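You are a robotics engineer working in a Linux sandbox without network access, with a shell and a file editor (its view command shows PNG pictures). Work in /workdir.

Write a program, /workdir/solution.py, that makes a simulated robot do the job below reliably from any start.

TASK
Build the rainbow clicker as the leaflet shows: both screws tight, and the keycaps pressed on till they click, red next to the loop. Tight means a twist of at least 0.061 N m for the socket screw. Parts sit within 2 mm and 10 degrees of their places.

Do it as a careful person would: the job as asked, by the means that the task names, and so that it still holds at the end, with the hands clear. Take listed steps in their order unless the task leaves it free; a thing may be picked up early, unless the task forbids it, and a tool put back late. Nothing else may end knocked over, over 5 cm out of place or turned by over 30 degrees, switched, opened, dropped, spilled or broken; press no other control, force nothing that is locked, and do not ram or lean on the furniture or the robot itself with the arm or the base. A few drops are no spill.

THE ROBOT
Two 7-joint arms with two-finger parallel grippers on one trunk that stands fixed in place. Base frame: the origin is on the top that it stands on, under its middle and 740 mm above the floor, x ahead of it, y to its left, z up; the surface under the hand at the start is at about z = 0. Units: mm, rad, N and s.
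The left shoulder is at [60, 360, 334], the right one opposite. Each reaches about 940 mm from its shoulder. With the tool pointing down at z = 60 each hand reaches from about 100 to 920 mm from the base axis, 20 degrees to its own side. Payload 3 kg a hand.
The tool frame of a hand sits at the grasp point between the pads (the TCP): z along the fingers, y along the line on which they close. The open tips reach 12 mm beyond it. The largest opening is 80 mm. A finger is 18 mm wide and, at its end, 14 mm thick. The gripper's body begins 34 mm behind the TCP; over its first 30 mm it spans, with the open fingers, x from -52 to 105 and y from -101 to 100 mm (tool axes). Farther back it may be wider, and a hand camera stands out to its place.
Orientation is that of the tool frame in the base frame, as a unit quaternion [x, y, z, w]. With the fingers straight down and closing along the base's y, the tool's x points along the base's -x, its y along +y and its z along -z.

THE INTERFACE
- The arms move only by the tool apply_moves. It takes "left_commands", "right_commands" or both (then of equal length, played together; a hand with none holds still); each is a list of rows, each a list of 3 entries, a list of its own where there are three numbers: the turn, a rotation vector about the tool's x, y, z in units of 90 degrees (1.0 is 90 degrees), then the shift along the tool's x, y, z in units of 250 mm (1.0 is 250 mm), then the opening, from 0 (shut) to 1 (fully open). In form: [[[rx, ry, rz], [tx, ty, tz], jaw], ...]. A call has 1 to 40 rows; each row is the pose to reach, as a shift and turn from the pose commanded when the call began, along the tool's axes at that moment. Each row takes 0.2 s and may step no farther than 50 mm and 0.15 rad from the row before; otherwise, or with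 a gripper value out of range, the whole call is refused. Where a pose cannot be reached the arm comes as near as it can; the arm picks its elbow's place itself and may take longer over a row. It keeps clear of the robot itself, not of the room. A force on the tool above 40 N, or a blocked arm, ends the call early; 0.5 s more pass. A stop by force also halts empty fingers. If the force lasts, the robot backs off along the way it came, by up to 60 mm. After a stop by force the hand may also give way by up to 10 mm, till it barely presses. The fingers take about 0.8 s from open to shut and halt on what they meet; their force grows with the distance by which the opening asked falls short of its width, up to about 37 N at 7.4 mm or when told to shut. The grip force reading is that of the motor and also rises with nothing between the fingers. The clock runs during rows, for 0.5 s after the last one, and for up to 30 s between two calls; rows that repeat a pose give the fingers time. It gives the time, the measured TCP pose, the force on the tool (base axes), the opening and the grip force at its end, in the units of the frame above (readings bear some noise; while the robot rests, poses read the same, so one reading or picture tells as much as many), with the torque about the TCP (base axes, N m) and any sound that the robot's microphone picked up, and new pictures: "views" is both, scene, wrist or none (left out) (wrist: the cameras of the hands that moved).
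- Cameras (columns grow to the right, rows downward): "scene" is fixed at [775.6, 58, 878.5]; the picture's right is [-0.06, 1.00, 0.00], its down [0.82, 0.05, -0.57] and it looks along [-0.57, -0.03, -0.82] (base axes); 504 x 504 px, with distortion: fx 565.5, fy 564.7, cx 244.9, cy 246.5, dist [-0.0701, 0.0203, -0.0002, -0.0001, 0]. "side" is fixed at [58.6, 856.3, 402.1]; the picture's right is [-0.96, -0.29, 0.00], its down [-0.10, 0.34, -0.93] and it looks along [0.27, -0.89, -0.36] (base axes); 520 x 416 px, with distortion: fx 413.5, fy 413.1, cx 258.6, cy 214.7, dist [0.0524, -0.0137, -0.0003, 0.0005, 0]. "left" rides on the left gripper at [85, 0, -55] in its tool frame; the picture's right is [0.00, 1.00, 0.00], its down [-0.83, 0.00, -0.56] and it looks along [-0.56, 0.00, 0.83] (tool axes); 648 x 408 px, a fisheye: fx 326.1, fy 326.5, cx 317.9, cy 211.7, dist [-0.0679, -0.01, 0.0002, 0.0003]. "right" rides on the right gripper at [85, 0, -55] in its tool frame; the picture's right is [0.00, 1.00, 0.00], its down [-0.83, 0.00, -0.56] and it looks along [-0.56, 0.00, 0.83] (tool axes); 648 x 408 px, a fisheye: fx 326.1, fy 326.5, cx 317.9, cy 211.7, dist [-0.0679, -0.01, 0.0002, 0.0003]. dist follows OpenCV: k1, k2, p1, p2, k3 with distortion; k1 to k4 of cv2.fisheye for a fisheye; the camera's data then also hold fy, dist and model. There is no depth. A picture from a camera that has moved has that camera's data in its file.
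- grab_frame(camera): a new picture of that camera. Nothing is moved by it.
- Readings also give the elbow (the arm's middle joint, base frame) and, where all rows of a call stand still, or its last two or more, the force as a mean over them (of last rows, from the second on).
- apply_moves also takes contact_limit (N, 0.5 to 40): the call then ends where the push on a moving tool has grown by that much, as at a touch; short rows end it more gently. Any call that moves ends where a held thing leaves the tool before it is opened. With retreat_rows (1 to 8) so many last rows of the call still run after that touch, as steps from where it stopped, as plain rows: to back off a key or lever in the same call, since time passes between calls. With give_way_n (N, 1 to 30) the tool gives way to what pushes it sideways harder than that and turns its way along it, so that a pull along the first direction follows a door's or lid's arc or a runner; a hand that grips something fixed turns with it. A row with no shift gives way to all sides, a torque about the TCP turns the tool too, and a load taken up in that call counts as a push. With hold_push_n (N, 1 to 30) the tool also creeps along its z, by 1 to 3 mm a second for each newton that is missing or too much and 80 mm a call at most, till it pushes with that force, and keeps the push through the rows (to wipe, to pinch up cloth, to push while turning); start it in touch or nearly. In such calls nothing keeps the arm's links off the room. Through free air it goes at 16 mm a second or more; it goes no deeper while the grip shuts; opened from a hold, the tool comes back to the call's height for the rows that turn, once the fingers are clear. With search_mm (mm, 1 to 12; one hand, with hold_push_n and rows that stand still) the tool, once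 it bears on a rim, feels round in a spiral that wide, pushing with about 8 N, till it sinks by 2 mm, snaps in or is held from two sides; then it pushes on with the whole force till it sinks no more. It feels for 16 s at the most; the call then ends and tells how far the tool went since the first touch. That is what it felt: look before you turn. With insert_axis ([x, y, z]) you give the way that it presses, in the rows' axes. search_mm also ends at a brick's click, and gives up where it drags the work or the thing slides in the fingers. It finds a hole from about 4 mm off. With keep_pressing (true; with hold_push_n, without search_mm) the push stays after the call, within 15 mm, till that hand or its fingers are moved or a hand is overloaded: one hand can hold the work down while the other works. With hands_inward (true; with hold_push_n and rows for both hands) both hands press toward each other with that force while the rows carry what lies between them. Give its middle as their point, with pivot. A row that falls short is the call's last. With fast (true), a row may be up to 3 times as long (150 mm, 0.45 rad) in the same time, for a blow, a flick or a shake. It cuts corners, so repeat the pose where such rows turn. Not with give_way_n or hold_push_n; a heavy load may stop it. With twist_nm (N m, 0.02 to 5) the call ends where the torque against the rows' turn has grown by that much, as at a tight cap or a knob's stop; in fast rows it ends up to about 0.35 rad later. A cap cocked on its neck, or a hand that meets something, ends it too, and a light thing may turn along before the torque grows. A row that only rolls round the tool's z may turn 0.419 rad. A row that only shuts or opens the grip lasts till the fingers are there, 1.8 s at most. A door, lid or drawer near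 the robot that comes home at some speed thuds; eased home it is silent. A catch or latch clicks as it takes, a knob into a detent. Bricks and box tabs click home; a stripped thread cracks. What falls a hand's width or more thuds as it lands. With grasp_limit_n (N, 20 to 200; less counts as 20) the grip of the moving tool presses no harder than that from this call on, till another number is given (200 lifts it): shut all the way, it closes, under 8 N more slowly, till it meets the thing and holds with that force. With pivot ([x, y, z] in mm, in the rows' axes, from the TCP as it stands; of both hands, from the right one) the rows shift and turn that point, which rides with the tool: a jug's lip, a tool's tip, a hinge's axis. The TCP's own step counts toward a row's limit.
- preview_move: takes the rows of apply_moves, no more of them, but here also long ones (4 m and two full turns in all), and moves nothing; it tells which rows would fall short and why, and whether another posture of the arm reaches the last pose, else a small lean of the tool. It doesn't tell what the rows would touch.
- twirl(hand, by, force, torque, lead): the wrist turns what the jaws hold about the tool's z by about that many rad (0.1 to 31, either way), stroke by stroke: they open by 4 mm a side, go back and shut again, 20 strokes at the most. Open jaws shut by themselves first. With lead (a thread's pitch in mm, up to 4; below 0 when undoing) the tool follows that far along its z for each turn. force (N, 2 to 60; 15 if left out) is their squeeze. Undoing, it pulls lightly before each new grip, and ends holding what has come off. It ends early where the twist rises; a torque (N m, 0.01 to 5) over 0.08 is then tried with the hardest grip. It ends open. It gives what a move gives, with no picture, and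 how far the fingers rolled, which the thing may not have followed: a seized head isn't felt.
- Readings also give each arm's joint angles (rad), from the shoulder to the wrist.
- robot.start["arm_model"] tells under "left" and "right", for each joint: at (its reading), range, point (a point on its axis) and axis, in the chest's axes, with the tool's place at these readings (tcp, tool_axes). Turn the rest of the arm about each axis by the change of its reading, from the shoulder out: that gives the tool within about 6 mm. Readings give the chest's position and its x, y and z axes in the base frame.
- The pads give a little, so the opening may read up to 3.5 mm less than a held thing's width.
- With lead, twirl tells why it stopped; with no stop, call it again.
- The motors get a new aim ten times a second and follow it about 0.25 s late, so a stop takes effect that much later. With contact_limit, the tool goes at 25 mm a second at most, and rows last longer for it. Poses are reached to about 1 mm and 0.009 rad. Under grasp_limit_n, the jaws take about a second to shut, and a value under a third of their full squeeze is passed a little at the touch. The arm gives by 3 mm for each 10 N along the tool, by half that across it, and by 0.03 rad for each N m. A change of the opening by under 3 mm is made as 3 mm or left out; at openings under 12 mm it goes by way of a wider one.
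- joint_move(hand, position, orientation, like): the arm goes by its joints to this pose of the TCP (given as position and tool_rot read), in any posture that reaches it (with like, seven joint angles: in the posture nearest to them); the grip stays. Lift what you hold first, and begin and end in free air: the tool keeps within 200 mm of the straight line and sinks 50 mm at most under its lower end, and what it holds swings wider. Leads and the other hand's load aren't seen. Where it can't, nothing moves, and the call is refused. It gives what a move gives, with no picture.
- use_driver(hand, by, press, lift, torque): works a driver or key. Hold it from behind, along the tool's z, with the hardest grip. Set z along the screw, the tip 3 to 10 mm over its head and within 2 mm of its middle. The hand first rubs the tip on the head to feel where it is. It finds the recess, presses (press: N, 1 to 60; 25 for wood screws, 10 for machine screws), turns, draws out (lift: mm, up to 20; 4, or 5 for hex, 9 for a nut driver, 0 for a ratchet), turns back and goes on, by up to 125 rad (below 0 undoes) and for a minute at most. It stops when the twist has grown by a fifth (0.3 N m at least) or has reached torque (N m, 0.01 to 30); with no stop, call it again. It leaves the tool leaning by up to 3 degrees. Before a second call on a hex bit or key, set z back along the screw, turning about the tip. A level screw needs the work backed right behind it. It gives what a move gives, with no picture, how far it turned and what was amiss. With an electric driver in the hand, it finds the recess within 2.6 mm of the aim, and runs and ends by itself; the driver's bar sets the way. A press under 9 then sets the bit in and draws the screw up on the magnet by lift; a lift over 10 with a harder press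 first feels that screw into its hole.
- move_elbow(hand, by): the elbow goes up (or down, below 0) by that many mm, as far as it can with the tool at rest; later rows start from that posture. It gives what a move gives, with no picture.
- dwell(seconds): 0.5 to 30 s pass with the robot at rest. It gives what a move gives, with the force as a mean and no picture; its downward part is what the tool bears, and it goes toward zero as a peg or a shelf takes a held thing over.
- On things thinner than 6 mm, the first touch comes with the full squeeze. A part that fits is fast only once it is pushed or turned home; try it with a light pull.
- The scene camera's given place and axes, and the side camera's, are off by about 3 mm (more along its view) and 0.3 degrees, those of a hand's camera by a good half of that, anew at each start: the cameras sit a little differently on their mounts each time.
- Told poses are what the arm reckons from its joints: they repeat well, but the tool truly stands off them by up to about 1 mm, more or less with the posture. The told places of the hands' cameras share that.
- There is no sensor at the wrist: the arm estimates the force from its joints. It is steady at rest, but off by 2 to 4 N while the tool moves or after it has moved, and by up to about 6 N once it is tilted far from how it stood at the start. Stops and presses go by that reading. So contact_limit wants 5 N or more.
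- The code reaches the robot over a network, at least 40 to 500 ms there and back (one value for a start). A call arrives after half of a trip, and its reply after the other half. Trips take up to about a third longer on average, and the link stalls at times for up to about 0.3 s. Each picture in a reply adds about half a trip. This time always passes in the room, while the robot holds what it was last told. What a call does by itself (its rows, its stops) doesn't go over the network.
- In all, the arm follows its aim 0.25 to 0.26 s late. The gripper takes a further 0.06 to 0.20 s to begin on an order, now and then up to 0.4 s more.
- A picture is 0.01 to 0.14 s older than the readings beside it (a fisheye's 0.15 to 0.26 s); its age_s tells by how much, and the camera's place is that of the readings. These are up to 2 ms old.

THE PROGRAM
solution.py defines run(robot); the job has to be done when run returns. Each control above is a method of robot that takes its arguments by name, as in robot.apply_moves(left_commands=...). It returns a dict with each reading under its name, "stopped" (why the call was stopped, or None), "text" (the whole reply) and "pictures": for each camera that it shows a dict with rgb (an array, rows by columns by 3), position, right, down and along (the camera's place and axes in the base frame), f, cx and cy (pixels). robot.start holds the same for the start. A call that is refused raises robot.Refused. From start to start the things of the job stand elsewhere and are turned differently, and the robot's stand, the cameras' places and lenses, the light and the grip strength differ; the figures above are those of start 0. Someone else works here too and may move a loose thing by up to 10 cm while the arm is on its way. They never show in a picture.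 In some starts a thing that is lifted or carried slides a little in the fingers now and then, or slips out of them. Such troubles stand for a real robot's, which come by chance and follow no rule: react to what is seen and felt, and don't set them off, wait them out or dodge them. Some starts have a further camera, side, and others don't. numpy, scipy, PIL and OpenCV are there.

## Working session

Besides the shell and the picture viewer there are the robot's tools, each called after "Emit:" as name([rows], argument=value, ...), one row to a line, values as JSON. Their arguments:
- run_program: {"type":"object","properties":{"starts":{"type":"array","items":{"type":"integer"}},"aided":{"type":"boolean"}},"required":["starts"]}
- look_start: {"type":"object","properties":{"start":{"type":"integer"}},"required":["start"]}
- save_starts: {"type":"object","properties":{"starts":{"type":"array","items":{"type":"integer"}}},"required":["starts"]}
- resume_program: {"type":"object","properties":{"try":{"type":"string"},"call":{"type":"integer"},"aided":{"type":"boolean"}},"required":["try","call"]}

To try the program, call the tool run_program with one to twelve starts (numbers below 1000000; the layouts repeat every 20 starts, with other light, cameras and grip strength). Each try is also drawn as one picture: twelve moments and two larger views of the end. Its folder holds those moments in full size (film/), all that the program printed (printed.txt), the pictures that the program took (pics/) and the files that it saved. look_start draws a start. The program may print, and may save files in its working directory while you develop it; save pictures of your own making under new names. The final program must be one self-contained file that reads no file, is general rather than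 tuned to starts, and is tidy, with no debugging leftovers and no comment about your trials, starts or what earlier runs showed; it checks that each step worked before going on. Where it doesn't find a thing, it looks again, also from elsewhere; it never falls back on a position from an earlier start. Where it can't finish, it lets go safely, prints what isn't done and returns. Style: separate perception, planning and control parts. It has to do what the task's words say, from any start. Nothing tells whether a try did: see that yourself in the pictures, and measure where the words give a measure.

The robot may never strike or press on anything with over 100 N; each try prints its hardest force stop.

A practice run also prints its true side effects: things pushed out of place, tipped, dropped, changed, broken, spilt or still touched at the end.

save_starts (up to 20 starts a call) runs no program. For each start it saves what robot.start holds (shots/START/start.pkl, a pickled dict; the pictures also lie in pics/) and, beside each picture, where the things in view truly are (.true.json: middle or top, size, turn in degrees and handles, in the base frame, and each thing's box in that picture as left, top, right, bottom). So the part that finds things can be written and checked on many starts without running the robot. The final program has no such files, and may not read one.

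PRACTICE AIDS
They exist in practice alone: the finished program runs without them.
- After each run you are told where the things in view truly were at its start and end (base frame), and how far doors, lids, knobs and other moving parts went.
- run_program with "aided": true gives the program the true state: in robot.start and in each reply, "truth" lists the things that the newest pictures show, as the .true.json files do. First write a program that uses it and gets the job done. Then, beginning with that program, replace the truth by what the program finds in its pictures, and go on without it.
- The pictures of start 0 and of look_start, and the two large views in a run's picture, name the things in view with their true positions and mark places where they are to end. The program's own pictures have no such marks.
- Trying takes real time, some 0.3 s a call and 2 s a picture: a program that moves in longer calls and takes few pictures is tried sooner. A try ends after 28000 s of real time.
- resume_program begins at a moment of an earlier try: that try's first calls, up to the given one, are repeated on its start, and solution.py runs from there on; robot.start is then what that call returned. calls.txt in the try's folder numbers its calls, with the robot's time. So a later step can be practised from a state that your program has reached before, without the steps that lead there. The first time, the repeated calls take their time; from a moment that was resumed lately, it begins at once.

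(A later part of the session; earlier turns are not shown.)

```bash
cd /workdir && cat src/5_handling.py; cat dev/hooks.py
```

```text
# ======================================================================================
# Planning: looks, grasps and where to put things
# ======================================================================================

RELEASE_TILTS = np.array([0, 15, -15, 30, -29, 44]) * DEG
GRASP_TILTS = np.r_[RELEASE_TILTS, np.array([48, 52, 57, 60]) * DEG]
MAT_GYRATION, MOST_DRIFT = 170.0, 42.0


def stroke_angle(sixths):
    """The turn that takes a screw on by so many sixths of a turn, with the play of the key in its socket."""
    return (60 * sixths + 9) * DEG


def spins(kind):
    """The turns about its own axis under which a part stays the same."""
    return [Pose(R=leaning(angle)) for angle in np.linspace(0, 2 * np.pi, kind.faces or 18, endpoint=False)]


def closing_lines(part, wanted=None):
    """Directions along which the fingers can close on a part, each with a cost and the point to close on."""
    kind, pose, axis = part.kind, part.pose, part.pose.R[:, 2]
    if kind.faces or (wanted is None and abs(axis[2]) > 0.9):
        across = [(pose @ spin).R[:, 1] for spin in spins(kind)]
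    else:
        across = np.outer((1, -1), unit(cross(axis, UP if wanted is None else cross(axis, wanted))))
    return [(0, line, pose(kind.waist)) for line in across] + [(30, sign * axis, part.place) for sign in (1, -1)]


def squeezed(kind, held):
    """A part's pose in the hand once the fingers have centred it and turned it square to them."""
    sideways = np.array([0.0, 1.0, 0.0])
    _, line, point = max(closing_lines(Part(kind, held), sideways), key=lambda entry: entry[1] @ sideways)
    return Pose(point * [1, 0, 1], turn(swing(line, sideways))) @ held.shifted(-point)


def landing(kind, tilt):
    """The cost of letting go of a part at a tilt, with the work that then remains, and the tilt it will rest at."""
    rest = kind.rests[np.searchsorted(kind.brinks, tilt / DEG)]
    fall, regrasps = abs(tilt / DEG - rest), sum(ramp(tilt / DEG, brink - 11, brink + 3) for brink in kind.brinks)
    return (1 if kind.faces else 0.4) * (fall + 2 * max(fall - 25, 0) + 120 * regrasps), rest


def release_costs(kind, axis):
    """For each tilt of the hand, the cost of letting go of a part whose axis lies so in it."""
    return np.array([landing(kind, np.arccos(np.clip(axis @ (np.sin(tilt), 0, -np.cos(tilt)), -1, 1)))[0]
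                     for tilt in RELEASE_TILTS])


def stances(part, skews=(0,)):
    """Tool poses that have a part between the pads, each with the cost of taking it so and laying it down."""
    for cost, line, point in closing_lines(part):
        slope, yaw = np.arcsin(np.clip(line[2], -1, 1)), np.arctan2(-line[0], line[1])
        rolls = np.unique(np.round(np.clip(slope, -0.4, 0.4) * np.array([0, 0.5, 1]), 1))
        for skew, roll, tilt in lattice(skews, rolls, GRASP_TILTS):
            askew = np.hypot(skew, slope - roll)
            if askew < 0.85:
                axes = turn(UP * (yaw + skew)) @ turn([roll, 0, 0]) @ tool_axes(0, tilt)
                on_pad = np.array([-11.5 * tilt, 0, FINGERTIP]) - 10 * np.array([-np.sin(tilt), 0, np.cos(tilt)])
                tool = Pose(point - axes @ on_pad, axes)
                gripped = squeezed(part.kind, tool.inverse @ part.pose).R[:, 2]
                yield (cost + 60 * askew + 100 * max(0, askew - 0.5) + 6 * abs(tilt) + 150 * max(0, tilt - 45 * DEG)
                       + release_costs(part.kind, gripped).min()), tool


def overhang(part, tool):
    """How far a part's middle, or its waist if that is nearer, lies off the firm middle of the pads."""
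    offsets = tool.inverse(part.pose([part.kind.middle, part.kind.waist])) - UP * (FINGERTIP - 9)
    return max(0.0, np.abs(offsets[:, [0, 2]]).max(1).min() - 5.5)


def passage(poses, room):
    """The least room, up to 2 mm, that a shut hand has on its way through some poses."""
    return min(room.gap(hand_body(1), pose, 2) for ends in zip(poses, poses[1:]) for pose in between(*ends, reach=6))


class Handling:
    """Works out the options for seeing, taking and putting down parts."""

    def __init__(self, planner):
        self.planner, self.world = planner, planner.world
        self.failures, self.handicaps = [], dict.fromkeys(HANDS, 0)

    def doubt(self, tool):
        """The extra cost of a tool pose that has been tried before and did not finish its step."""
        return 30 * sum(norm(tool.p - tried.p) < 10 and (tool.R * tried.R).sum() > 2.85 for tried in self.failures)

    def looks(self, point, earlier=(), but=(), tilts=(15, 30, 45, 0, 60, -15)):
        """Options for seeing a point from close by, and from another side than the earlier views."""
        obstacles = self.world.obstacles(but)
        floors = [box.moved(Pose(UP * LITTER)) for box in self.world.floors]
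        room, body = Boxes(floors + self.world.obstacles()), hand_body(80)
        obstacles = [box for box in obstacles if box.distance(point) > 3]
        found = []
        for yaw, tilt, far, aside in lattice(np.arange(0, 360, 30), tilts, [1, 1.4, 2], [0, -45, 45]):
            axes = tool_axes(yaw * DEG, tilt * DEG)
            sight = axes @ np.array([-65, aside, 110]) * far
            pose = Pose(point - sight - axes @ CAMERA_PLACE, axes)
            apart = min([norm(swing(unit(sight), unit(point - view.camera.p))) for view in earlier], default=1)
            slant = norm(swing(unit(sight), -UP))
            cost = 40 * (far - 1) + 90 * ramp(apart, 0.85, 0.2) + 50 * ramp(slant, 0.6, 1.2) + 5 * slant
            if pose.p[0] > -40 and base_gap(pose, 80) > 4 and room.gap(body, pose, 12) >= 12:
                found.append((cost + 60 * ramp(pose.p[0], 60, -30) + self.doubt(pose), pose))
        eyes = np.reshape([pose(CAMERA_PLACE) for _, pose in found], (-1, 3))
        return [Option(cost + 100 * blind, hand, [pose], 80.0) for hand in HANDS
                for (cost, pose), blind in zip(found, self.world.hidden(point, eyes, obstacles))]

    def overviews(self, hand, yaw, tilt):
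        """Options for seeing the case and the top plate together."""
        loads = [(part.kind, part.held) for part in self.world.parts if part.held]
        room, body = self.planner.room(hand, litter=LITTER * len(loads)), hand_body(80, *sum(loads, ()))
        for aside, far, along in lattice([0, -0.3, 0.3], [180, 220, 270], [0, -60, 60]):
            axes = tool_axes(yaw + aside, tilt)
            pose = Pose(self.world.kit([along, 45, 16]) - axes @ (CAMERA_PLACE + far * unit([-1.0, 0, 2])), axes)
            if room.gap(body, pose) > 15:
                yield Option(30 * abs(aside) + 0.2 * far + 0.1 * abs(along), hand, [pose], 80.0)

    def touches(self, point, hands, opening, quarters=range(4)):
        """Options for setting the fingertips down on a point; at even quarter turns they close across the clicker."""
        for hand, quarter in itertools.product(hands, quarters):
            tool = Pose(point + UP * FINGERTIP, tool_axes(self.world.case.yaw + quarter * np.pi / 2))
            yield Option(10 * (quarter % 2), hand, [tool.shifted(UP * 25), tool], opening)

    @staticmethod
    def hover(part, grasp, opening):
        """The pose from which a hand comes down to a grasp, aslant where an arm's base is in the way; or None."""
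        back, top = unit(UP - grasp.R[:, 1] * grasp.R[2, 1]), part.pose(part.kind.corners)[:, 2].max()
        for slant in (0, 15, 30):
            above = grasp.shifted(back * (top + 26 - grasp.p[2]) - slant * grasp.R[:, 2])
            if all(base_gap(pose, opening) > 2 for pose in [grasp, *between(grasp, above, reach=6)]):
                return above
        return None

    def approach(self, part, tool, room, rise=0.0):
        """A way down to a grasp, which may be raised by up to `rise`: cost, poses and opening, or None."""
        across = tool.inverse(part.pose(part.kind.bulk))[:, 1]
        span, shut = 2 * np.abs(across).max(), np.ptp(across)
        back = unit(UP - tool.R[:, 1] * tool.R[2, 1])
        least = 0.7 if rise else -0.5
        for play, cost in ((12, 0), (6, 12)):
            if span + play > 80:
                continue
            bodies = [hand_body(round(opening)) for opening in np.linspace(span + play, shut, 3)]
            risen = 0.0
            while risen <= rise:
                grasp = tool.shifted(back * risen)
                gap = min(room.gap(body, grasp, 4) for body in bodies)
                if gap >= least:
                    above = self.hover(part, grasp, span + play)
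                    if above and all(room.gap(bodies[0], pose, 1) > 0.5 for pose in between(grasp, above, reach=6)):
                        return cost + 1.5 * risen + 2 * (4 - gap) + self.doubt(grasp), [above, grasp], span + play
                    break
                risen += np.clip(least + 0.05 - gap, 0.3, 3)
        return None

    def final_grasps(self, part, fees):
        """Options for taking a part in a hold in which it is built in. `fees` has the cost of each hand and hold."""
        room = Boxes(self.world.floors + self.world.obstacles([part]))
        for hold in part.kind.holds:
            tools = [part.pose @ spin @ hold.inverse for spin in spins(part.kind)]
            if not part.kind.faces:
                tools = [min(tools, key=lambda tool: tool.R[2, 2])]
            for cost, *way in filter(None, (self.approach(part, tool, room) for tool in tools)):
                yield from (Option(cost + fees[hand, hold] - min(fees.values()), hand, *way)
                            for hand in HANDS if (hand, hold) in fees)

    def interim_grasps(self, part):
        """Options for taking a part in order to lay it down where it is easier to get, the likeliest first.

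        Where there is little room, the part lies toward the pads' edges, or one finger rakes it in.
        """
        spikes, size = part.kind.boxes(part.pose)[:part.kind.spikes], part.kind.width
        room = Boxes(self.world.floors + self.world.obstacles([part]) + spikes)
        floor, rim = self.world.floor(part.place), max(8.5, 5.5 + size / 4)
        shifts = lattice(rim * np.array([0, -0.4, 0.4, -0.7, 0.7, -1, 1]), [0, -14, 14, -24, 24], [0])
        extras = 300 / size * (shifts[:, 0] / rim) ** 2 + 2 * np.abs(shifts[:, 1])
        skews = np.r_[np.arange(-45, 46, 15) * DEG, wrap(self.world.kit.yaw - part.pose.yaw, np.pi / 2)]
        trials = [(cost + extra, tool.shifted(tool.levelled().R @ shift))
                  for cost, tool in stances(part, skews) for shift, extra in zip(shifts, extras)]
        for cost, tool in sorted(trials, key=lambda trial: trial[0] + self.doubt(trial[1])):
            raked = tool(tool.inverse(part.place) * [1, 0, 1])
            likely = overhang(part, tool) < 0.45 * size and self.world.floor(raked) == floor and base_gap(tool) > 0
            way = likely and self.approach(part, tool, room, rise=14 if spikes else 11)
            if not way or overhang(part, way[1][1]) > 0.45 * size:
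                continue
            extra, poses, opening = way
            taken = Part(part.kind, None, held=squeezed(part.kind, poses[1].inverse @ part.pose))
            for hand in HANDS:
                if next(self.planner.postures(hand, poses), None) is not None:
                    fee = min(self.least_cost(self.homings(hand, taken, 0)), 250) if part.kind is DRIVER else 0
                    yield Option(100 + cost + extra + 12 * overhang(part, poses[1]) + fee, hand, poses, opening)

    def drags(self, part):
        """Options for setting the shut fingertips on a part that no grasp reaches, and drawing it into the open."""
        room, body = Boxes(self.world.obstacles([part])), Boxes(part.kind.boxes(BASE))
        corners = part.pose(part.kind.corners)
        top = corners[corners[:, 2] > corners[:, 2].max() - 1].mean(0)
        way = max(ring(20, 0), key=lambda way: sum(room.gap(body, part.pose.shifted(way / k)) * k for k in (1, 2, 4)))
        for yaw, *aside in lattice(np.arange(0, 360, 45) * DEG, [0, -4, 4, -8, 8], [0, -7, 7], [0]):
            tool = Pose(top + UP * FINGERTIP, tool_axes(self.world.kit.yaw + yaw)) @ Pose(aside)
            poses = [tool.shifted(UP * 35), tool, tool.shifted(way)]
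            gap = passage(poses, room)
            if gap > 0.3:
                yield from (Option(norm(aside) - 4 * gap + self.doubt(tool), hand, poses, 1.0) for hand in HANDS)

    def edge_grasps(self, plate):
        """Options for taking the top plate anywhere along its edges with an upright hand, however it leans."""
        room = Boxes(self.world.floors + self.world.obstacles([plate]))
        for along, turned in lattice(np.linspace(-94, 94, 21), [0, np.pi]):
            low = plate.pose(lattice([along], [-19, 19], [-6]))[:, 2].min()
            tool = Pose([*plate.pose([along, 0, -3])[:2], low + FINGERTIP], tool_axes(plate.pose.yaw + turned))
            if way := self.approach(plate, tool, room, rise=3):
                yield from (Option(way[0] + 0.2 * abs(along), hand, *way[1:]) for hand in HANDS)

    def slides(self, plate):
        """Options for pushing the top plate along the case, best toward the end where the mat is free of fixtures."""
        kit, room = self.world.kit, Boxes(self.world.floors + self.world.obstacles([plate]))
        free = kit.R[:, 0] * np.sign(kit.inverse(plate.place)[1])
        for along, aside, quarter in lattice([-104, 104], [0, -10, 10, -20, 20], range(4)):
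            end = plate.pose([along, aside, -4])
            ahead = free * np.sign((plate.place - end) @ free)
            start = end + UP * FINGERTIP - (21 if quarter % 2 else 15) * ahead
            tool = Pose(start, tool_axes(kit.yaw + quarter * np.pi / 2))
            poses = [tool.shifted(UP * 35), tool, tool.shifted(45 * ahead)]
            if (gap := passage(poses, room)) > 0.3:
                cost = abs(aside) - 40 * ahead @ free - 4 * gap + self.doubt(tool)
                yield from (Option(cost, hand, poses, 1.0) for hand in HANDS)

    def shoves(self, place):
        """Options for pushing the mat by its near edge, so that a place on it comes away from an arm's base.

        A push beside the middle also turns the mat. Neither it nor the holder may drift far.
        """
        kit, room = self.world.kit, Boxes(self.world.floors + self.world.obstacles())
        levers = np.array([kit.inverse(place)[0], 0, HOLDER_PLACE[0]])
        for along, quarter in itertools.product(range(-180, 181, 20), range(4)):
            gain, *drifts = (MAT_GYRATION ** 2 + along * levers) / (MAT_GYRATION ** 2 + along ** 2)
            way = min(24, (MOST_DRIFT - self.world.drift) / max(drifts))
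            start = kit([along, MAT[0][1] - (20, 14)[quarter % 2], FINGERTIP + 2 - MAT_THICKNESS])
            tool = Pose(start, tool_axes(kit.yaw + quarter * np.pi / 2))
            poses = [tool.shifted(UP * 35), tool, tool.shifted((7 + way) * kit.R[:, 1])]
            if gain * way > 6 and all(room.gap(hand_body(1), pose, 2) > 1.5 for pose in between(*poses[:2], reach=10)):
                yield from (Option(self.doubt(tool) - 40 * gain, hand, poses, 1.0) for hand in HANDS)
< truncated lines 244-257 >
...        + 250 * abs(hold.tilt - kind.holds[0].tilt) + abs(hold(kind.waist)[0])
                for hand in HANDS for hold in kind.holds}
        return {way: fee for way, fee in fees.items() if fee < np.inf}

    def clearings(self, part, count=10):
        """Level free places to lay a part down, each with a cost."""
        places = lattice(np.arange(150, 480, 15), np.arange(-360, 361, 15), [0])
        places[:, 2] = self.world.floor(places)
        radius = norm(part.kind.bulk - part.kind.middle, axis=1).max()
        room = Boxes(self.world.obstacles([part])).distances(places + 8 * UP).min(1) - radius
        level = np.ptp(self.world.floor(places[:, None] + ring(radius + 16, 0)), axis=1) < 0.1
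        costs = norm((places - [350, 0, 0]) * [0.07, 0.02, 0], axis=1) + 0.4 * np.maximum(0, 45 - room)
        costs += 25 * self.world.beyond_mat(places, 90)
        costs[~level | (room < 10)] = np.inf
        for _ in range(count):
            best = costs.argmin()
            if costs[best] < np.inf:
                yield costs[best], places[best]
                costs[norm(places - places[best], axis=1) < 60] = np.inf

    def releases(self, hand, part, opening, fees):
        """Options for laying a held part down so that a hand can then take it in its final hold."""
        kind, room = part.kind, self.planner.room(hand)
        body, empty = hand_body(opening + 10, kind, part.held), hand_body(opening + 10)
        costs = release_costs(kind, part.held.R[:, 2]) + 6 * np.abs(RELEASE_TILTS)
        for (cost, place), yaw in itertools.product(self.clearings(part), np.arange(0, 360, 30) * DEG):
            onward = {}
            for index in np.argsort(costs)[:3]:
                axes = tool_axes(yaw, RELEASE_TILTS[index]) @ part.held.R
                pose = kind.standing(kind.posed(place, axes), place[2] + 0.7)
                tool = pose @ part.held.inverse
                drop = max(0.0, 1.0 - room.gap(empty, tool, 1))
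                poses = [tool.shifted(UP * (drop + 30)), tool.shifted(UP * drop)]
                if drop < 10 and min(room.gap(body, step, 1) for step in between(*poses, reach=10)) > 0.3:
                    rest = landing(kind, pose.tilt)[1]
                    if rest not in onward:
                        onward[rest] = self.regrasp_cost(kind, pose, rest, place[2], fees)
                    yield Option(cost + costs[index] + 2 * drop + onward[rest] + self.doubt(poses[1]), hand, poses)

    def regrasp_cost(self, kind, pose, rest, floor, fees):
        """What the next grasp will cost once a part let go in this pose has come to rest at a tilt."""
        heading = np.arctan2(pose.R[1, 2], pose.R[0, 2])
        axes = leaning(heading, rest * DEG)
        if rest % 180 == 0:
            axes = turn(swing(pose.R[:, 2], axes[:, 2])) @ pose.R
        part = Part(kind, kind.standing(kind.posed(pose(kind.middle), axes), floor))
        if rest == kind.rests[0]:
            return min(self.least_cost(self.final_grasps(part, fees)), 200)
        room, tools = Boxes(self.world.floors + self.world.obstacles()), list(stances(part))
        least = min(cost for cost, _ in tools)
        ways = [(cost - least, self.approach(part, tool, room, rise=9)) for cost, tool in tools if cost < least + 35]
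        options = [Option(2 * extra, hand, *way[1:]) for extra, way in ways if way for hand in HANDS]
        return min(self.least_cost(options), 200)

    def placings(self, seat, hover, hand, part, fuss=0):
        """Options for bringing a held part to a seat from that high above it; turned round, it costs `fuss` more."""
        loose = [other for kind in [part.kind, *STOCK] for other in self.world.loose(kind)]
        room, body = self.planner.room(hand, [part, *loose]), hand_body(round(part.kind.width + 8))
        for spin in spins(part.kind):
            tool = self.world.case @ seat @ spin @ part.held.inverse
            poses = [tool.shifted(UP * hover), tool]
            gap = min(room.gap(body, pose, 3) for pose in between(*poses, reach=8))
            crosswise = abs(tool.R[:, 1] @ self.world.case.R[:, 0]) * (part.kind.faces == 4)
            if gap > -0.6:
                yield Option(25 * crosswise - 3 * gap + fuss * (spin.yaw != 0) + self.doubt(tool), hand, poses)

    def homings(self, hand, part, fuss=100):
        """Options for putting the held plate or screwdriver back."""
        home, hover = self.world.kit @ Pose(PLATE_REST), 30
        if part.kind is DRIVER:
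            home, hover = self.world.holder, HOLDER_HEIGHT + 26
        return self.placings(self.world.case.inverse @ home, hover, hand, part, fuss)

    def strokes(self, socket, hand, driver):
        """Options for turning a screw: down into its socket, then round clockwise as far as the wrist allows."""
        room, body = self.planner.room(hand, self.world.loose(DRIVER)), hand_body(round(DRIVER.width))
        tip = self.world.case(socket)
        for yaw, steps in lattice(np.arange(0, 360, 15) * DEG, [4, 3, 2, 1]):
            angles = np.linspace(0, stroke_angle(steps), int(steps) + 1)
            poses = [Pose(tip, leaning(yaw - angle)) @ driver.held.inverse for angle in angles]
            if all(base_gap(pose) > 2 and room.gap(body, pose) > 15 for pose in self.planner.onward(poses)):
                yield Option(130 / steps + self.doubt(poses[0]), hand, [poses[0].shifted(UP * 26)] + poses)


# ---- practice hooks
import pickle, time, sys, traceback
np.set_printoptions(precision=2, suppress=True, linewidth=200)
_log = open('log.txt', 'w'); _S = dict(t=0., n=0, truth=None, t0=time.time(), job=None)
def log(*a): print(f"{_S['t']:6.1f}", *[round(float(x), 2) if isinstance(x, (float, np.floating)) else x for x in a], file=_log, flush=True)
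def P(p): return f"{p.p.round(2)} y{p.yaw/DEG:.1f} t{p.tilt/DEG:.1f}" if p else None
def hook(cls, name):
    def deco(f):
        g = getattr(cls, name) if cls else globals()[name]
        w = lambda *a, **k: f(g, *a, **k)
        setattr(cls, name, w) if cls else globals().__setitem__(name, w)
    return deco
@hook(Arm, 'play')
def _(f, s, *a, **k):
    r = f(s, *a, **k); _S['t'] = s.reply['time_s']
    if (r and 'torque' not in r) or s.reply.get('heard'): log('   STOP' if r else '   HEARD', s.hand, r and r.split('hand): ')[-1].split('; the comm')[0], s.reply.get('heard'), s.reading('contact_force'), s.width)
    return r
@hook(Arm, 'look')
def _(f, s):
    if _S['t'] - _S.get('begun', 1e9) > 900: raise TimeoutError
    v = f(s); v.n = _S['n']; _S['n'] += 1; v.truth = _S['truth'] = s.reply.get('truth'); w = _S['job'].world
    pickle.dump(dict(pic=v.picture, hand=s.hand, p=s.pose.p, R=s.pose.R, width=s.width, mount=s.mount, gains=s.gains, truth=v.truth, t=_S['t'],
                     kit=w and (w.kit.p, w.kit.R), case=w and (w.case.p, w.case.R), q=s.joints, held=s.load and (s.load.kind.name, s.load.held.p, s.load.held.R)), open(f'v{v.n:03d}.pkl', 'wb'))
    return v
@hook(Arm, 'can_pass')
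def _(f, s, poses):
    g = s.robot.preview_move; box = []
    class Spy:
        Refused = s.robot.Refused
        def preview_move(_, **k):
            try: box.append(g(**k))
            except Exception as e: box.append(dict(text=repr(e))); raise
            return box[-1]
    real = s.robot; s.robot = Spy()
    try: r = f(s, poses)
    finally: s.robot = real
    if not r: log('   preview no', s.hand, P(poses[-1]), len(poses[::-(len(poses) // 20 + 1)]), box[-1]['text'].split('(', 1)[-1][:90].replace('\n', ' ').replace('the arm would meet the ', ''))
    return r
@hook(Pilot, 'assume')
def _(f, s, arm, q):
    q0 = arm.joints; r = f(s, arm, q); _S['t'] = arm.reply['time_s']
    if not r or np.abs(arm.joints - q).max() > 0.2: log('   POSTURE', arm.hand, r, q0, q, arm.joints)
    return r
@hook(Pilot, 'change_posture')
def _(f, s, o, q):
    t = _S['t']; r = f(s, o, q)
    if _S['t'] > t + 1: log('   change', r, f"{_S['t'] - t:.0f}s")
    return r
@hook(Pilot, 'take')
def _(f, s, options, what, *x):
    t = time.process_time(); o, a = f(s, options, what, *x); t = time.process_time() - t
    if not what.startswith(('see the kit', 'park', 'see the table')) or t > 3: log('  take', what, o.hand, f'c{o.cost:.0f}', P(o.poses[-1]), a.joints.round(1), f'cpu{t:.1f}')
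    return o, a
@hook(Scout, '__init__')
def _(f, s, robot): f(s, robot); _S['job'] = s
_old = Setback.__init__
def _new(s, *a): _old(s, *a); log('SETBACK', *a, f"v{_S['n']-1}")
Setback.__init__ = _new
def T(kind, place):
    nm = {'switch': 'key switch', 'screw': 'socket screw', 'screwdriver': 'hex screwdriver', 'top plate': 'top plate'}.get(kind.name, 'keycap')
    ts = [t for t in _S['truth'] or [] if t['name'] == nm]
    if not ts: return ''
    t = min(ts, key=lambda t: norm(place - t['centre'])); return f"TRUE {(t['centre'] - place).round(1)} y{t['yaw']} t{t['tilt']}"
def C(kind, pose): return pose(UP * (kind.corners[:, 2].max() + kind.corners[:, 2].min()) / 2)
@hook(None, 'fit_part')
def _(f, views, kind, place, world):
    r = f(views, kind, place, world); log('  fit', kind.name, [v.n for v in views], P(r[0]), f's{r[1]:.2f}', r[2], T(kind, C(kind, r[0]))); return r
@hook(Scout, 'learn_table')
def _(f, s):
    f(s); log('kit', P(s.world.kit), ' '.join(f'{p.kind.name[:3]}{p.place[:2].round()}{p.backing:.2f}' for p in s.world.parts))
_last = {}
@hook(None, 'align')
def _(f, views, shape, pose, *a, **k):
    r = f(views, shape, pose, *a, **k); fr = sys._getframe(2).f_code.co_name
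    fr = sys._getframe(3).f_code.co_name if fr == 'refit' else fr
    if fr not in ('fit_part', 'examine', '<listcomp>', 'fit_plate', 'fit_driver', 'fit_case', 'best_near', 'find_head'):
        kind = next((k for k in [SWITCH, SCREW, TOP_PLATE, DRIVER] + CAPS if k.shape is shape), None)
        log('   ', fr, f'v{views[-1].n}', 'd', ((r.p - pose.p) @ views[-1].tool.levelled().R), (pose.twist_to(r)[3:] / DEG).round(1), f'ag{agreement(views, shape, r)[0]:.2f} es{edge_share(views, shape, r):.2f}', T(kind, C(kind, r)) if kind else '')
        pickle.dump((views[-1].n, fr, shape.solids, shape.marks, shape.pitch, r.p, r.R), open('fits.pkl', 'ab'))
    return r
@hook(None, 'fit_driver')
def _(f, v, e):
    r = f(v, e); log('    fit_driver', f'v{v.n}', r and ((r.p - e.p) @ v.tool.levelled().R, (e.twist_to(r)[3:] / DEG).round(1), T(DRIVER, C(DRIVER, r)))); return r
@hook(Arm, 'press')
def _(f, s, depth):
    z = s.pose.p[2]; r = f(s, depth); log('    press', depth, 'went', z - s.pose.p[2], 'to', s.pose.p[2] - _S['job'].world.kit.p[2], s.reading('contact_force'), s.width); return r
@hook(Arm, 'grip')
def _(f, s, o):
    f(s, o)
    if o == 0: log('    grip', s.width, s.reading('contact_force'), s.reading('finger_force'))
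KINDS = {k.name: k for k in [SWITCH, SCREW, TOP_PLATE, DRIVER] + CAPS}
def enc(x):
    if isinstance(x, Kind): return ('K', x.name)
    if isinstance(x, (Pose, Box, Part, World)): return ('O', type(x).__name__, {k: enc(v) for k, v in vars(x).items()})
    return [enc(v) for v in x] if isinstance(x, list) else x
def dec(x):
    if isinstance(x, tuple) and x[0] == 'K': return KINDS[x[1]]
    if isinstance(x, tuple) and x[0] == 'O': o = object.__new__(globals()[x[1]]); vars(o).update({k: dec(v) for k, v in x[2].items()}); return o
    return [dec(v) for v in x] if isinstance(x, list) else x
@hook(Job, 'attempt')
def _(f, s, step, **k):
    n = _S['step'] = _S.get('step', -1) + (getattr(step, '__name__', '') != 'make_way'); arg = getattr(step, 'args', [''])[-1]
    _S['t'] = max(a.reply['time_s'] for a in s.arms.values())
    log('STEP', n, getattr(step, 'func', step).__name__, getattr(arg, 'name', arg), f"real {time.time() - _S['t0']:.0f}")
    if s.world: pickle.dump(dict(step=n, t=_S['t'], world=enc(s.world), loop=s.loop_side, active=s.pilot.active, arms={h: (a.mount, a.gains, a.opening, bool(a.load)) for h, a in s.arms.items()}), open(f's{n}.pkl', 'wb'))
    _S['begun'] = _S['t']
    try: return f(s, step, **k)
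    except Exception as e:
        log('GIVEUP', repr(e)); _S['begun'] = 1e9; _S['bad'] = _S.get('bad', 0) + 1; print('GIVEUP', n)
        if not isinstance(e, (Setback, TimeoutError)): log(traceback.format_exc())
        if _S['bad'] > 3: raise SystemExit
        for _ in range(3):
            with suppress(Setback):
                s.recover(None)
                if s.loaded: s.put_down(s.loaded)
                break
RESUME = None
@hook(Job, 'steps')
def _(f, s):
    steps = list(f(s))
    if RESUME:
        d = pickle.loads(RESUME[0]); s.world = dec(d['world']); s.loop_side = d['loop']; s.surveys = 1; _S['step'] = d['step'] - 1
        pl = Planner(s.chains, s.world); s.handling, s.pilot = Handling(pl), Pilot(s.arms, pl, d['active'])
        for h, (m, g, o, l) in d['arms'].items():
            a = s.arms[h]; a.mount, a.gains, a.opening = m, g, o; a.load = next(p for p in s.world.parts if p.held) if l else None
        steps = (steps[:1] + steps[2:])[d["step"]:RESUME[1]]
    return steps
@hook(None, 'run')
def _(f, robot):
    try: f(robot)
    except BaseException as e: log(traceback.format_exc()); print('CRASH', repr(e)[:150])
@hook(Scout, 'feel_case')
def _(f, s, hand):
    r = f(s, hand); log('  felt', hand, r, 'case z', s.world.case.p[2]); return r
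@hook(None, 'loop_side')
def _(f, views, case):
    log('  loop', [round(edge_share(views, LOOP, case @ Pose([111 * side, 0, 0])), 2) for side in (-1, 1)]); return f(views, case)
@hook(Arm, 'spin')
def _(f, s, tip, angles, **k):
    c = _S['job'].world.case; a = c.inverse(s.pose(tip)); F = s.reading('contact_force'); y = s.pose; t = s.reading('torque')[2]
    r = f(s, tip, angles, **k)
    if 'twist_nm' in k: log('    spin', a.round(1), F[2], '->', c.inverse(s.pose(tip)).round(1), s.reading('contact_force').round(), 'tw', t, s.reading('torque')[2], 'by', s.turned_from(y), 'STOP' * r)
    return r
@hook(Job, 'measure_tip')
def _(f, s, arm, *a):
    h = arm.load.held; f(s, arm, *a); log('    tip', h.p, '->', arm.load.held.p)
@hook(Arm, 'raise_elbow')
def _(f, s):
    q = s.joints; f(s); log('   elbow', q, s.joints)
@hook(Arm, 'press_till_click')
def _(f, s):
    f(s); log('    click', s.clicked, 'at', s.pose.p[2] - _S['job'].world.kit.p[2])
@hook(Arm, 'feel_round')
def _(f, s):
    p = s.pose.p; f(s); log('    feel_round', s.pose.p - p, s.reading('contact_force'))
@hook(None, 'find_head')
def _(f, vs, c, seat):
    r = f(vs, c, seat); log('    screw_lean', [v.n for v in vs], r and (r.p - c(seat.p)), T(SCREW, c(seat.p + UP * 8.4))); return r
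@hook(None, 'shank_shows')
def _(f, *a):
    r = f(*a); log('    shank_shows', r); return r
@hook(None, 'fit_case')
def _(f, views, shape, e, *a):
    r = f(views, shape, e, *a); log('    fit_case', f'v{views[-1].n}', r and (e.twist_to(r)[[0, 1, 5]] / [1, 1, DEG]), r and f'ag{agreement(views, shape, r)[0]:.2f} es{edge_share(views, shape, r):.2f}')
    if r: pickle.dump((views[-1].n, 'measure_case', shape.solids, shape.marks, shape.pitch, r.p, r.R), open('fits.pkl', 'ab'))
    return r
```

```bash
cd /workdir && cat dev/off.py; python - <<'E'
import glob,os,cv2,numpy as np
ims=[]
for d in sorted(glob.glob('runs/068_*')):
    fs=sorted((int(os.path.basename(f).split('_')[0]),f) for f in glob.glob(d+'/pics/*.png'))
    im=cv2.resize(cv2.imread(fs[-1][1]),None,fx=.7,fy=.7,interpolation=cv2.INTER_AREA);cv2.putText(im,d[-3:],(2,18),0,.7,(0,0,255),2);ims.append(im)
cv2.imwrite('pics/a.png',np.vstack([np.hstack(ims[i:i+4]) for i in range(0,12,4)]))
ims=[]
for d in sorted(glob.glob('runs/068_*')):
    im=cv2.resize(cv2.imread(sorted(glob.glob(d+'/film/*.png'))[-1]),(450,450),interpolation=cv2.INTER_AREA);cv2.putText(im,d[-3:],(2,18),0,.7,(0,0,255),2);ims.append(im)
cv2.imwrite('pics/b.png',np.vstack([np.hstack(ims[i:i+4]) for i in range(0,12,4)]))
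E
```

```text
exec(open('/workdir/dev/dv.py').read())
sys.path.insert(0,'/workdir/dev')
from census import census
def chains(s=0):
    st=pickle.load(open(f'/workdir/shots/{s}/start.pkl','rb'))
    chest=Pose(st["chest position"],turn(turn_vector(np.transpose(st["chest axes"]))))
    return {h:Chain(st["arm_model"][h],chest) for h in HANDS}
KINDS={k.name:k for k in [SWITCH,SCREW,TOP_PLATE,DRIVER]+CAPS}
def dec(x):
    if isinstance(x,tuple) and x[0]=='K': return KINDS[x[1]]
    if isinstance(x,tuple) and x[0]=='O': o=object.__new__(globals()[x[1]]); vars(o).update({k:dec(v) for k,v in x[2].items()}); return o
    return [dec(v) for v in x] if isinstance(x,list) else x
def P(p): return f"{p.p.round()} y{p.yaw/DEG:.0f} t{p.tilt/DEG:.0f}" if p else None
def synth(s):
    T=census()[s];by=lambda n:[t for t in T if n in t['name']]
    d=by('top plate')[0];kit=Pose([*d['centre'][:2],d['centre'][2]+3],leaning(d['yaw']*DEG))@Pose(-PLATE_REST);tb=kit.p[2]-8
    L=by('leaflet');lf=Pose([*kit([0,270,0])[:2],tb],leaning(0,LEAFLET_LEAN))
    if L:
        R=leaning(wrap(L[0]['yaw']*DEG,np.pi/2),LEAFLET_LEAN);lf=Pose(np.array(L[0]['centre'])-R[:,2]*152,R)
    cl=[Box(Pose([*t['centre'][:2],0]),(-90,-90,tb),(90,90,70),3) for t in by('shirt')][:2]
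    w=World(kit,lf,cl);w.parts=[Part(TOP_PLATE,kit@Pose(PLATE_REST),measured=True,flat=True),Part(DRIVER,w.holder,measured=True,flat=True)]
    for nm,ks in(('key switch',[SWITCH]*6),('socket screw',[SCREW]*2),('keycap',CAPS)):
        for t,k in zip(by(nm),ks):
            c=np.array(t['centre']);mid=UP*(k.corners[:,2].max()/2);best=[]
            for h in np.arange(0,360,90 if t['tilt'] in(0,80,100,123,92) else 15):
                R=leaning((t['yaw']+h)*DEG,t['tilt']*DEG,-h*DEG);p=Pose(c-R@mid,R)
                best.append((min(0,Boxes(w.floors+w.fixtures).gap(Boxes(k.boxes(BASE)),p)+1.5),-h,p))
            p=max(best,key=lambda b:b[:2])[2];flat=min(abs(t['tilt']-r) for r in k.rests)<2
            if flat: p=k.standing(p,w.floor(c))
            w.parts.append(Part(k,p,1,True,flat))
    return w,Handling(Planner(chains(s),w))
def world(d,n):
    t=ld(d,n).d['t'];S=max((pickle.load(open(f,'rb')) for f in glob.glob(d+'/s*.pkl')),key=lambda s:(s['t']<=t)*s['t']);w=dec(S['world'])
    w.first_kit=w.kit;w.move_kit(w.kit);b=w.scenery[-1];w.sheet=Box(b.pose,-b.half,b.half,-4);w.cloths=w.scenery[:-1];return w
def ldp(f,opening=80.):
    import json
    pic=json.load(open(f[:-4]+'.json'));pic['rgb']=cv2.imread(f)[...,::-1].copy()
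    cam=Pose(pic['position'],np.column_stack([pic[k] for k in('right','down','along')]))
    rel=Pose(CAMERA_PLACE,np.column_stack([[0,1,0],unit([-.83,0,-.56]),unit([-.56,0,.83])]))
    return View(pic,'left' if 'left' in f else 'right',cam@rel.inverse,opening)
def pworld(views):
    if spot_plate(views,18) is None:
        for h in HANDS:
            own=[v for v in views if v.hand==h];g=white_balance(own,BASE_FRONTS);[v.correct(np.zeros(6),g) for v in own]
    plate=spot_plate(views,18);plate=search(views,PLATE,[plate],lattice(*[np.arange(-4,5)]*2,np.arange(-8,9,2)))[0]
    (plate,case),mounts=calibrate(views,[PLATE,case_shape()],[plate,plate@Pose(UP*CASE_HEIGHT-PLATE_REST)],50)
    kit=Pose([*case.p[:2],(case.p[2]-CASE_HEIGHT+plate.p[2]-PLATE_REST[2])/2],leaning(case.yaw));G={}
    for h in HANDS:
        own=[v for v in views if v.hand==h];G[h]=white_balance(own,kit(MAT_POINTS))*own[0].gains
        for v in own: v.correct(mounts[h],G[h])
    w=World(kit,find_leaflet(views,kit),find_cloths(views,kit));w.parts=[Part(TOP_PLATE,plate,measured=True,flat=True)]
    return w,mounts,G
def pics(d):
    import os
    return [x for x in sorted((int(os.path.basename(f).split('_')[0]),f) for f in glob.glob(d+'/pics/*.png')) if x[0]>0]
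def prun(d,skip=0):
    fs=pics(d)[skip:];first=[ldp(f) for n,f in fs[:8]];w,m,G=pworld(first)
    def get(n):
        v=ldp(dict(fs)[n]);v.correct(m[v.hand],G[v.hand]);return v
    return w,first,get,[n for n,f in fs]
```

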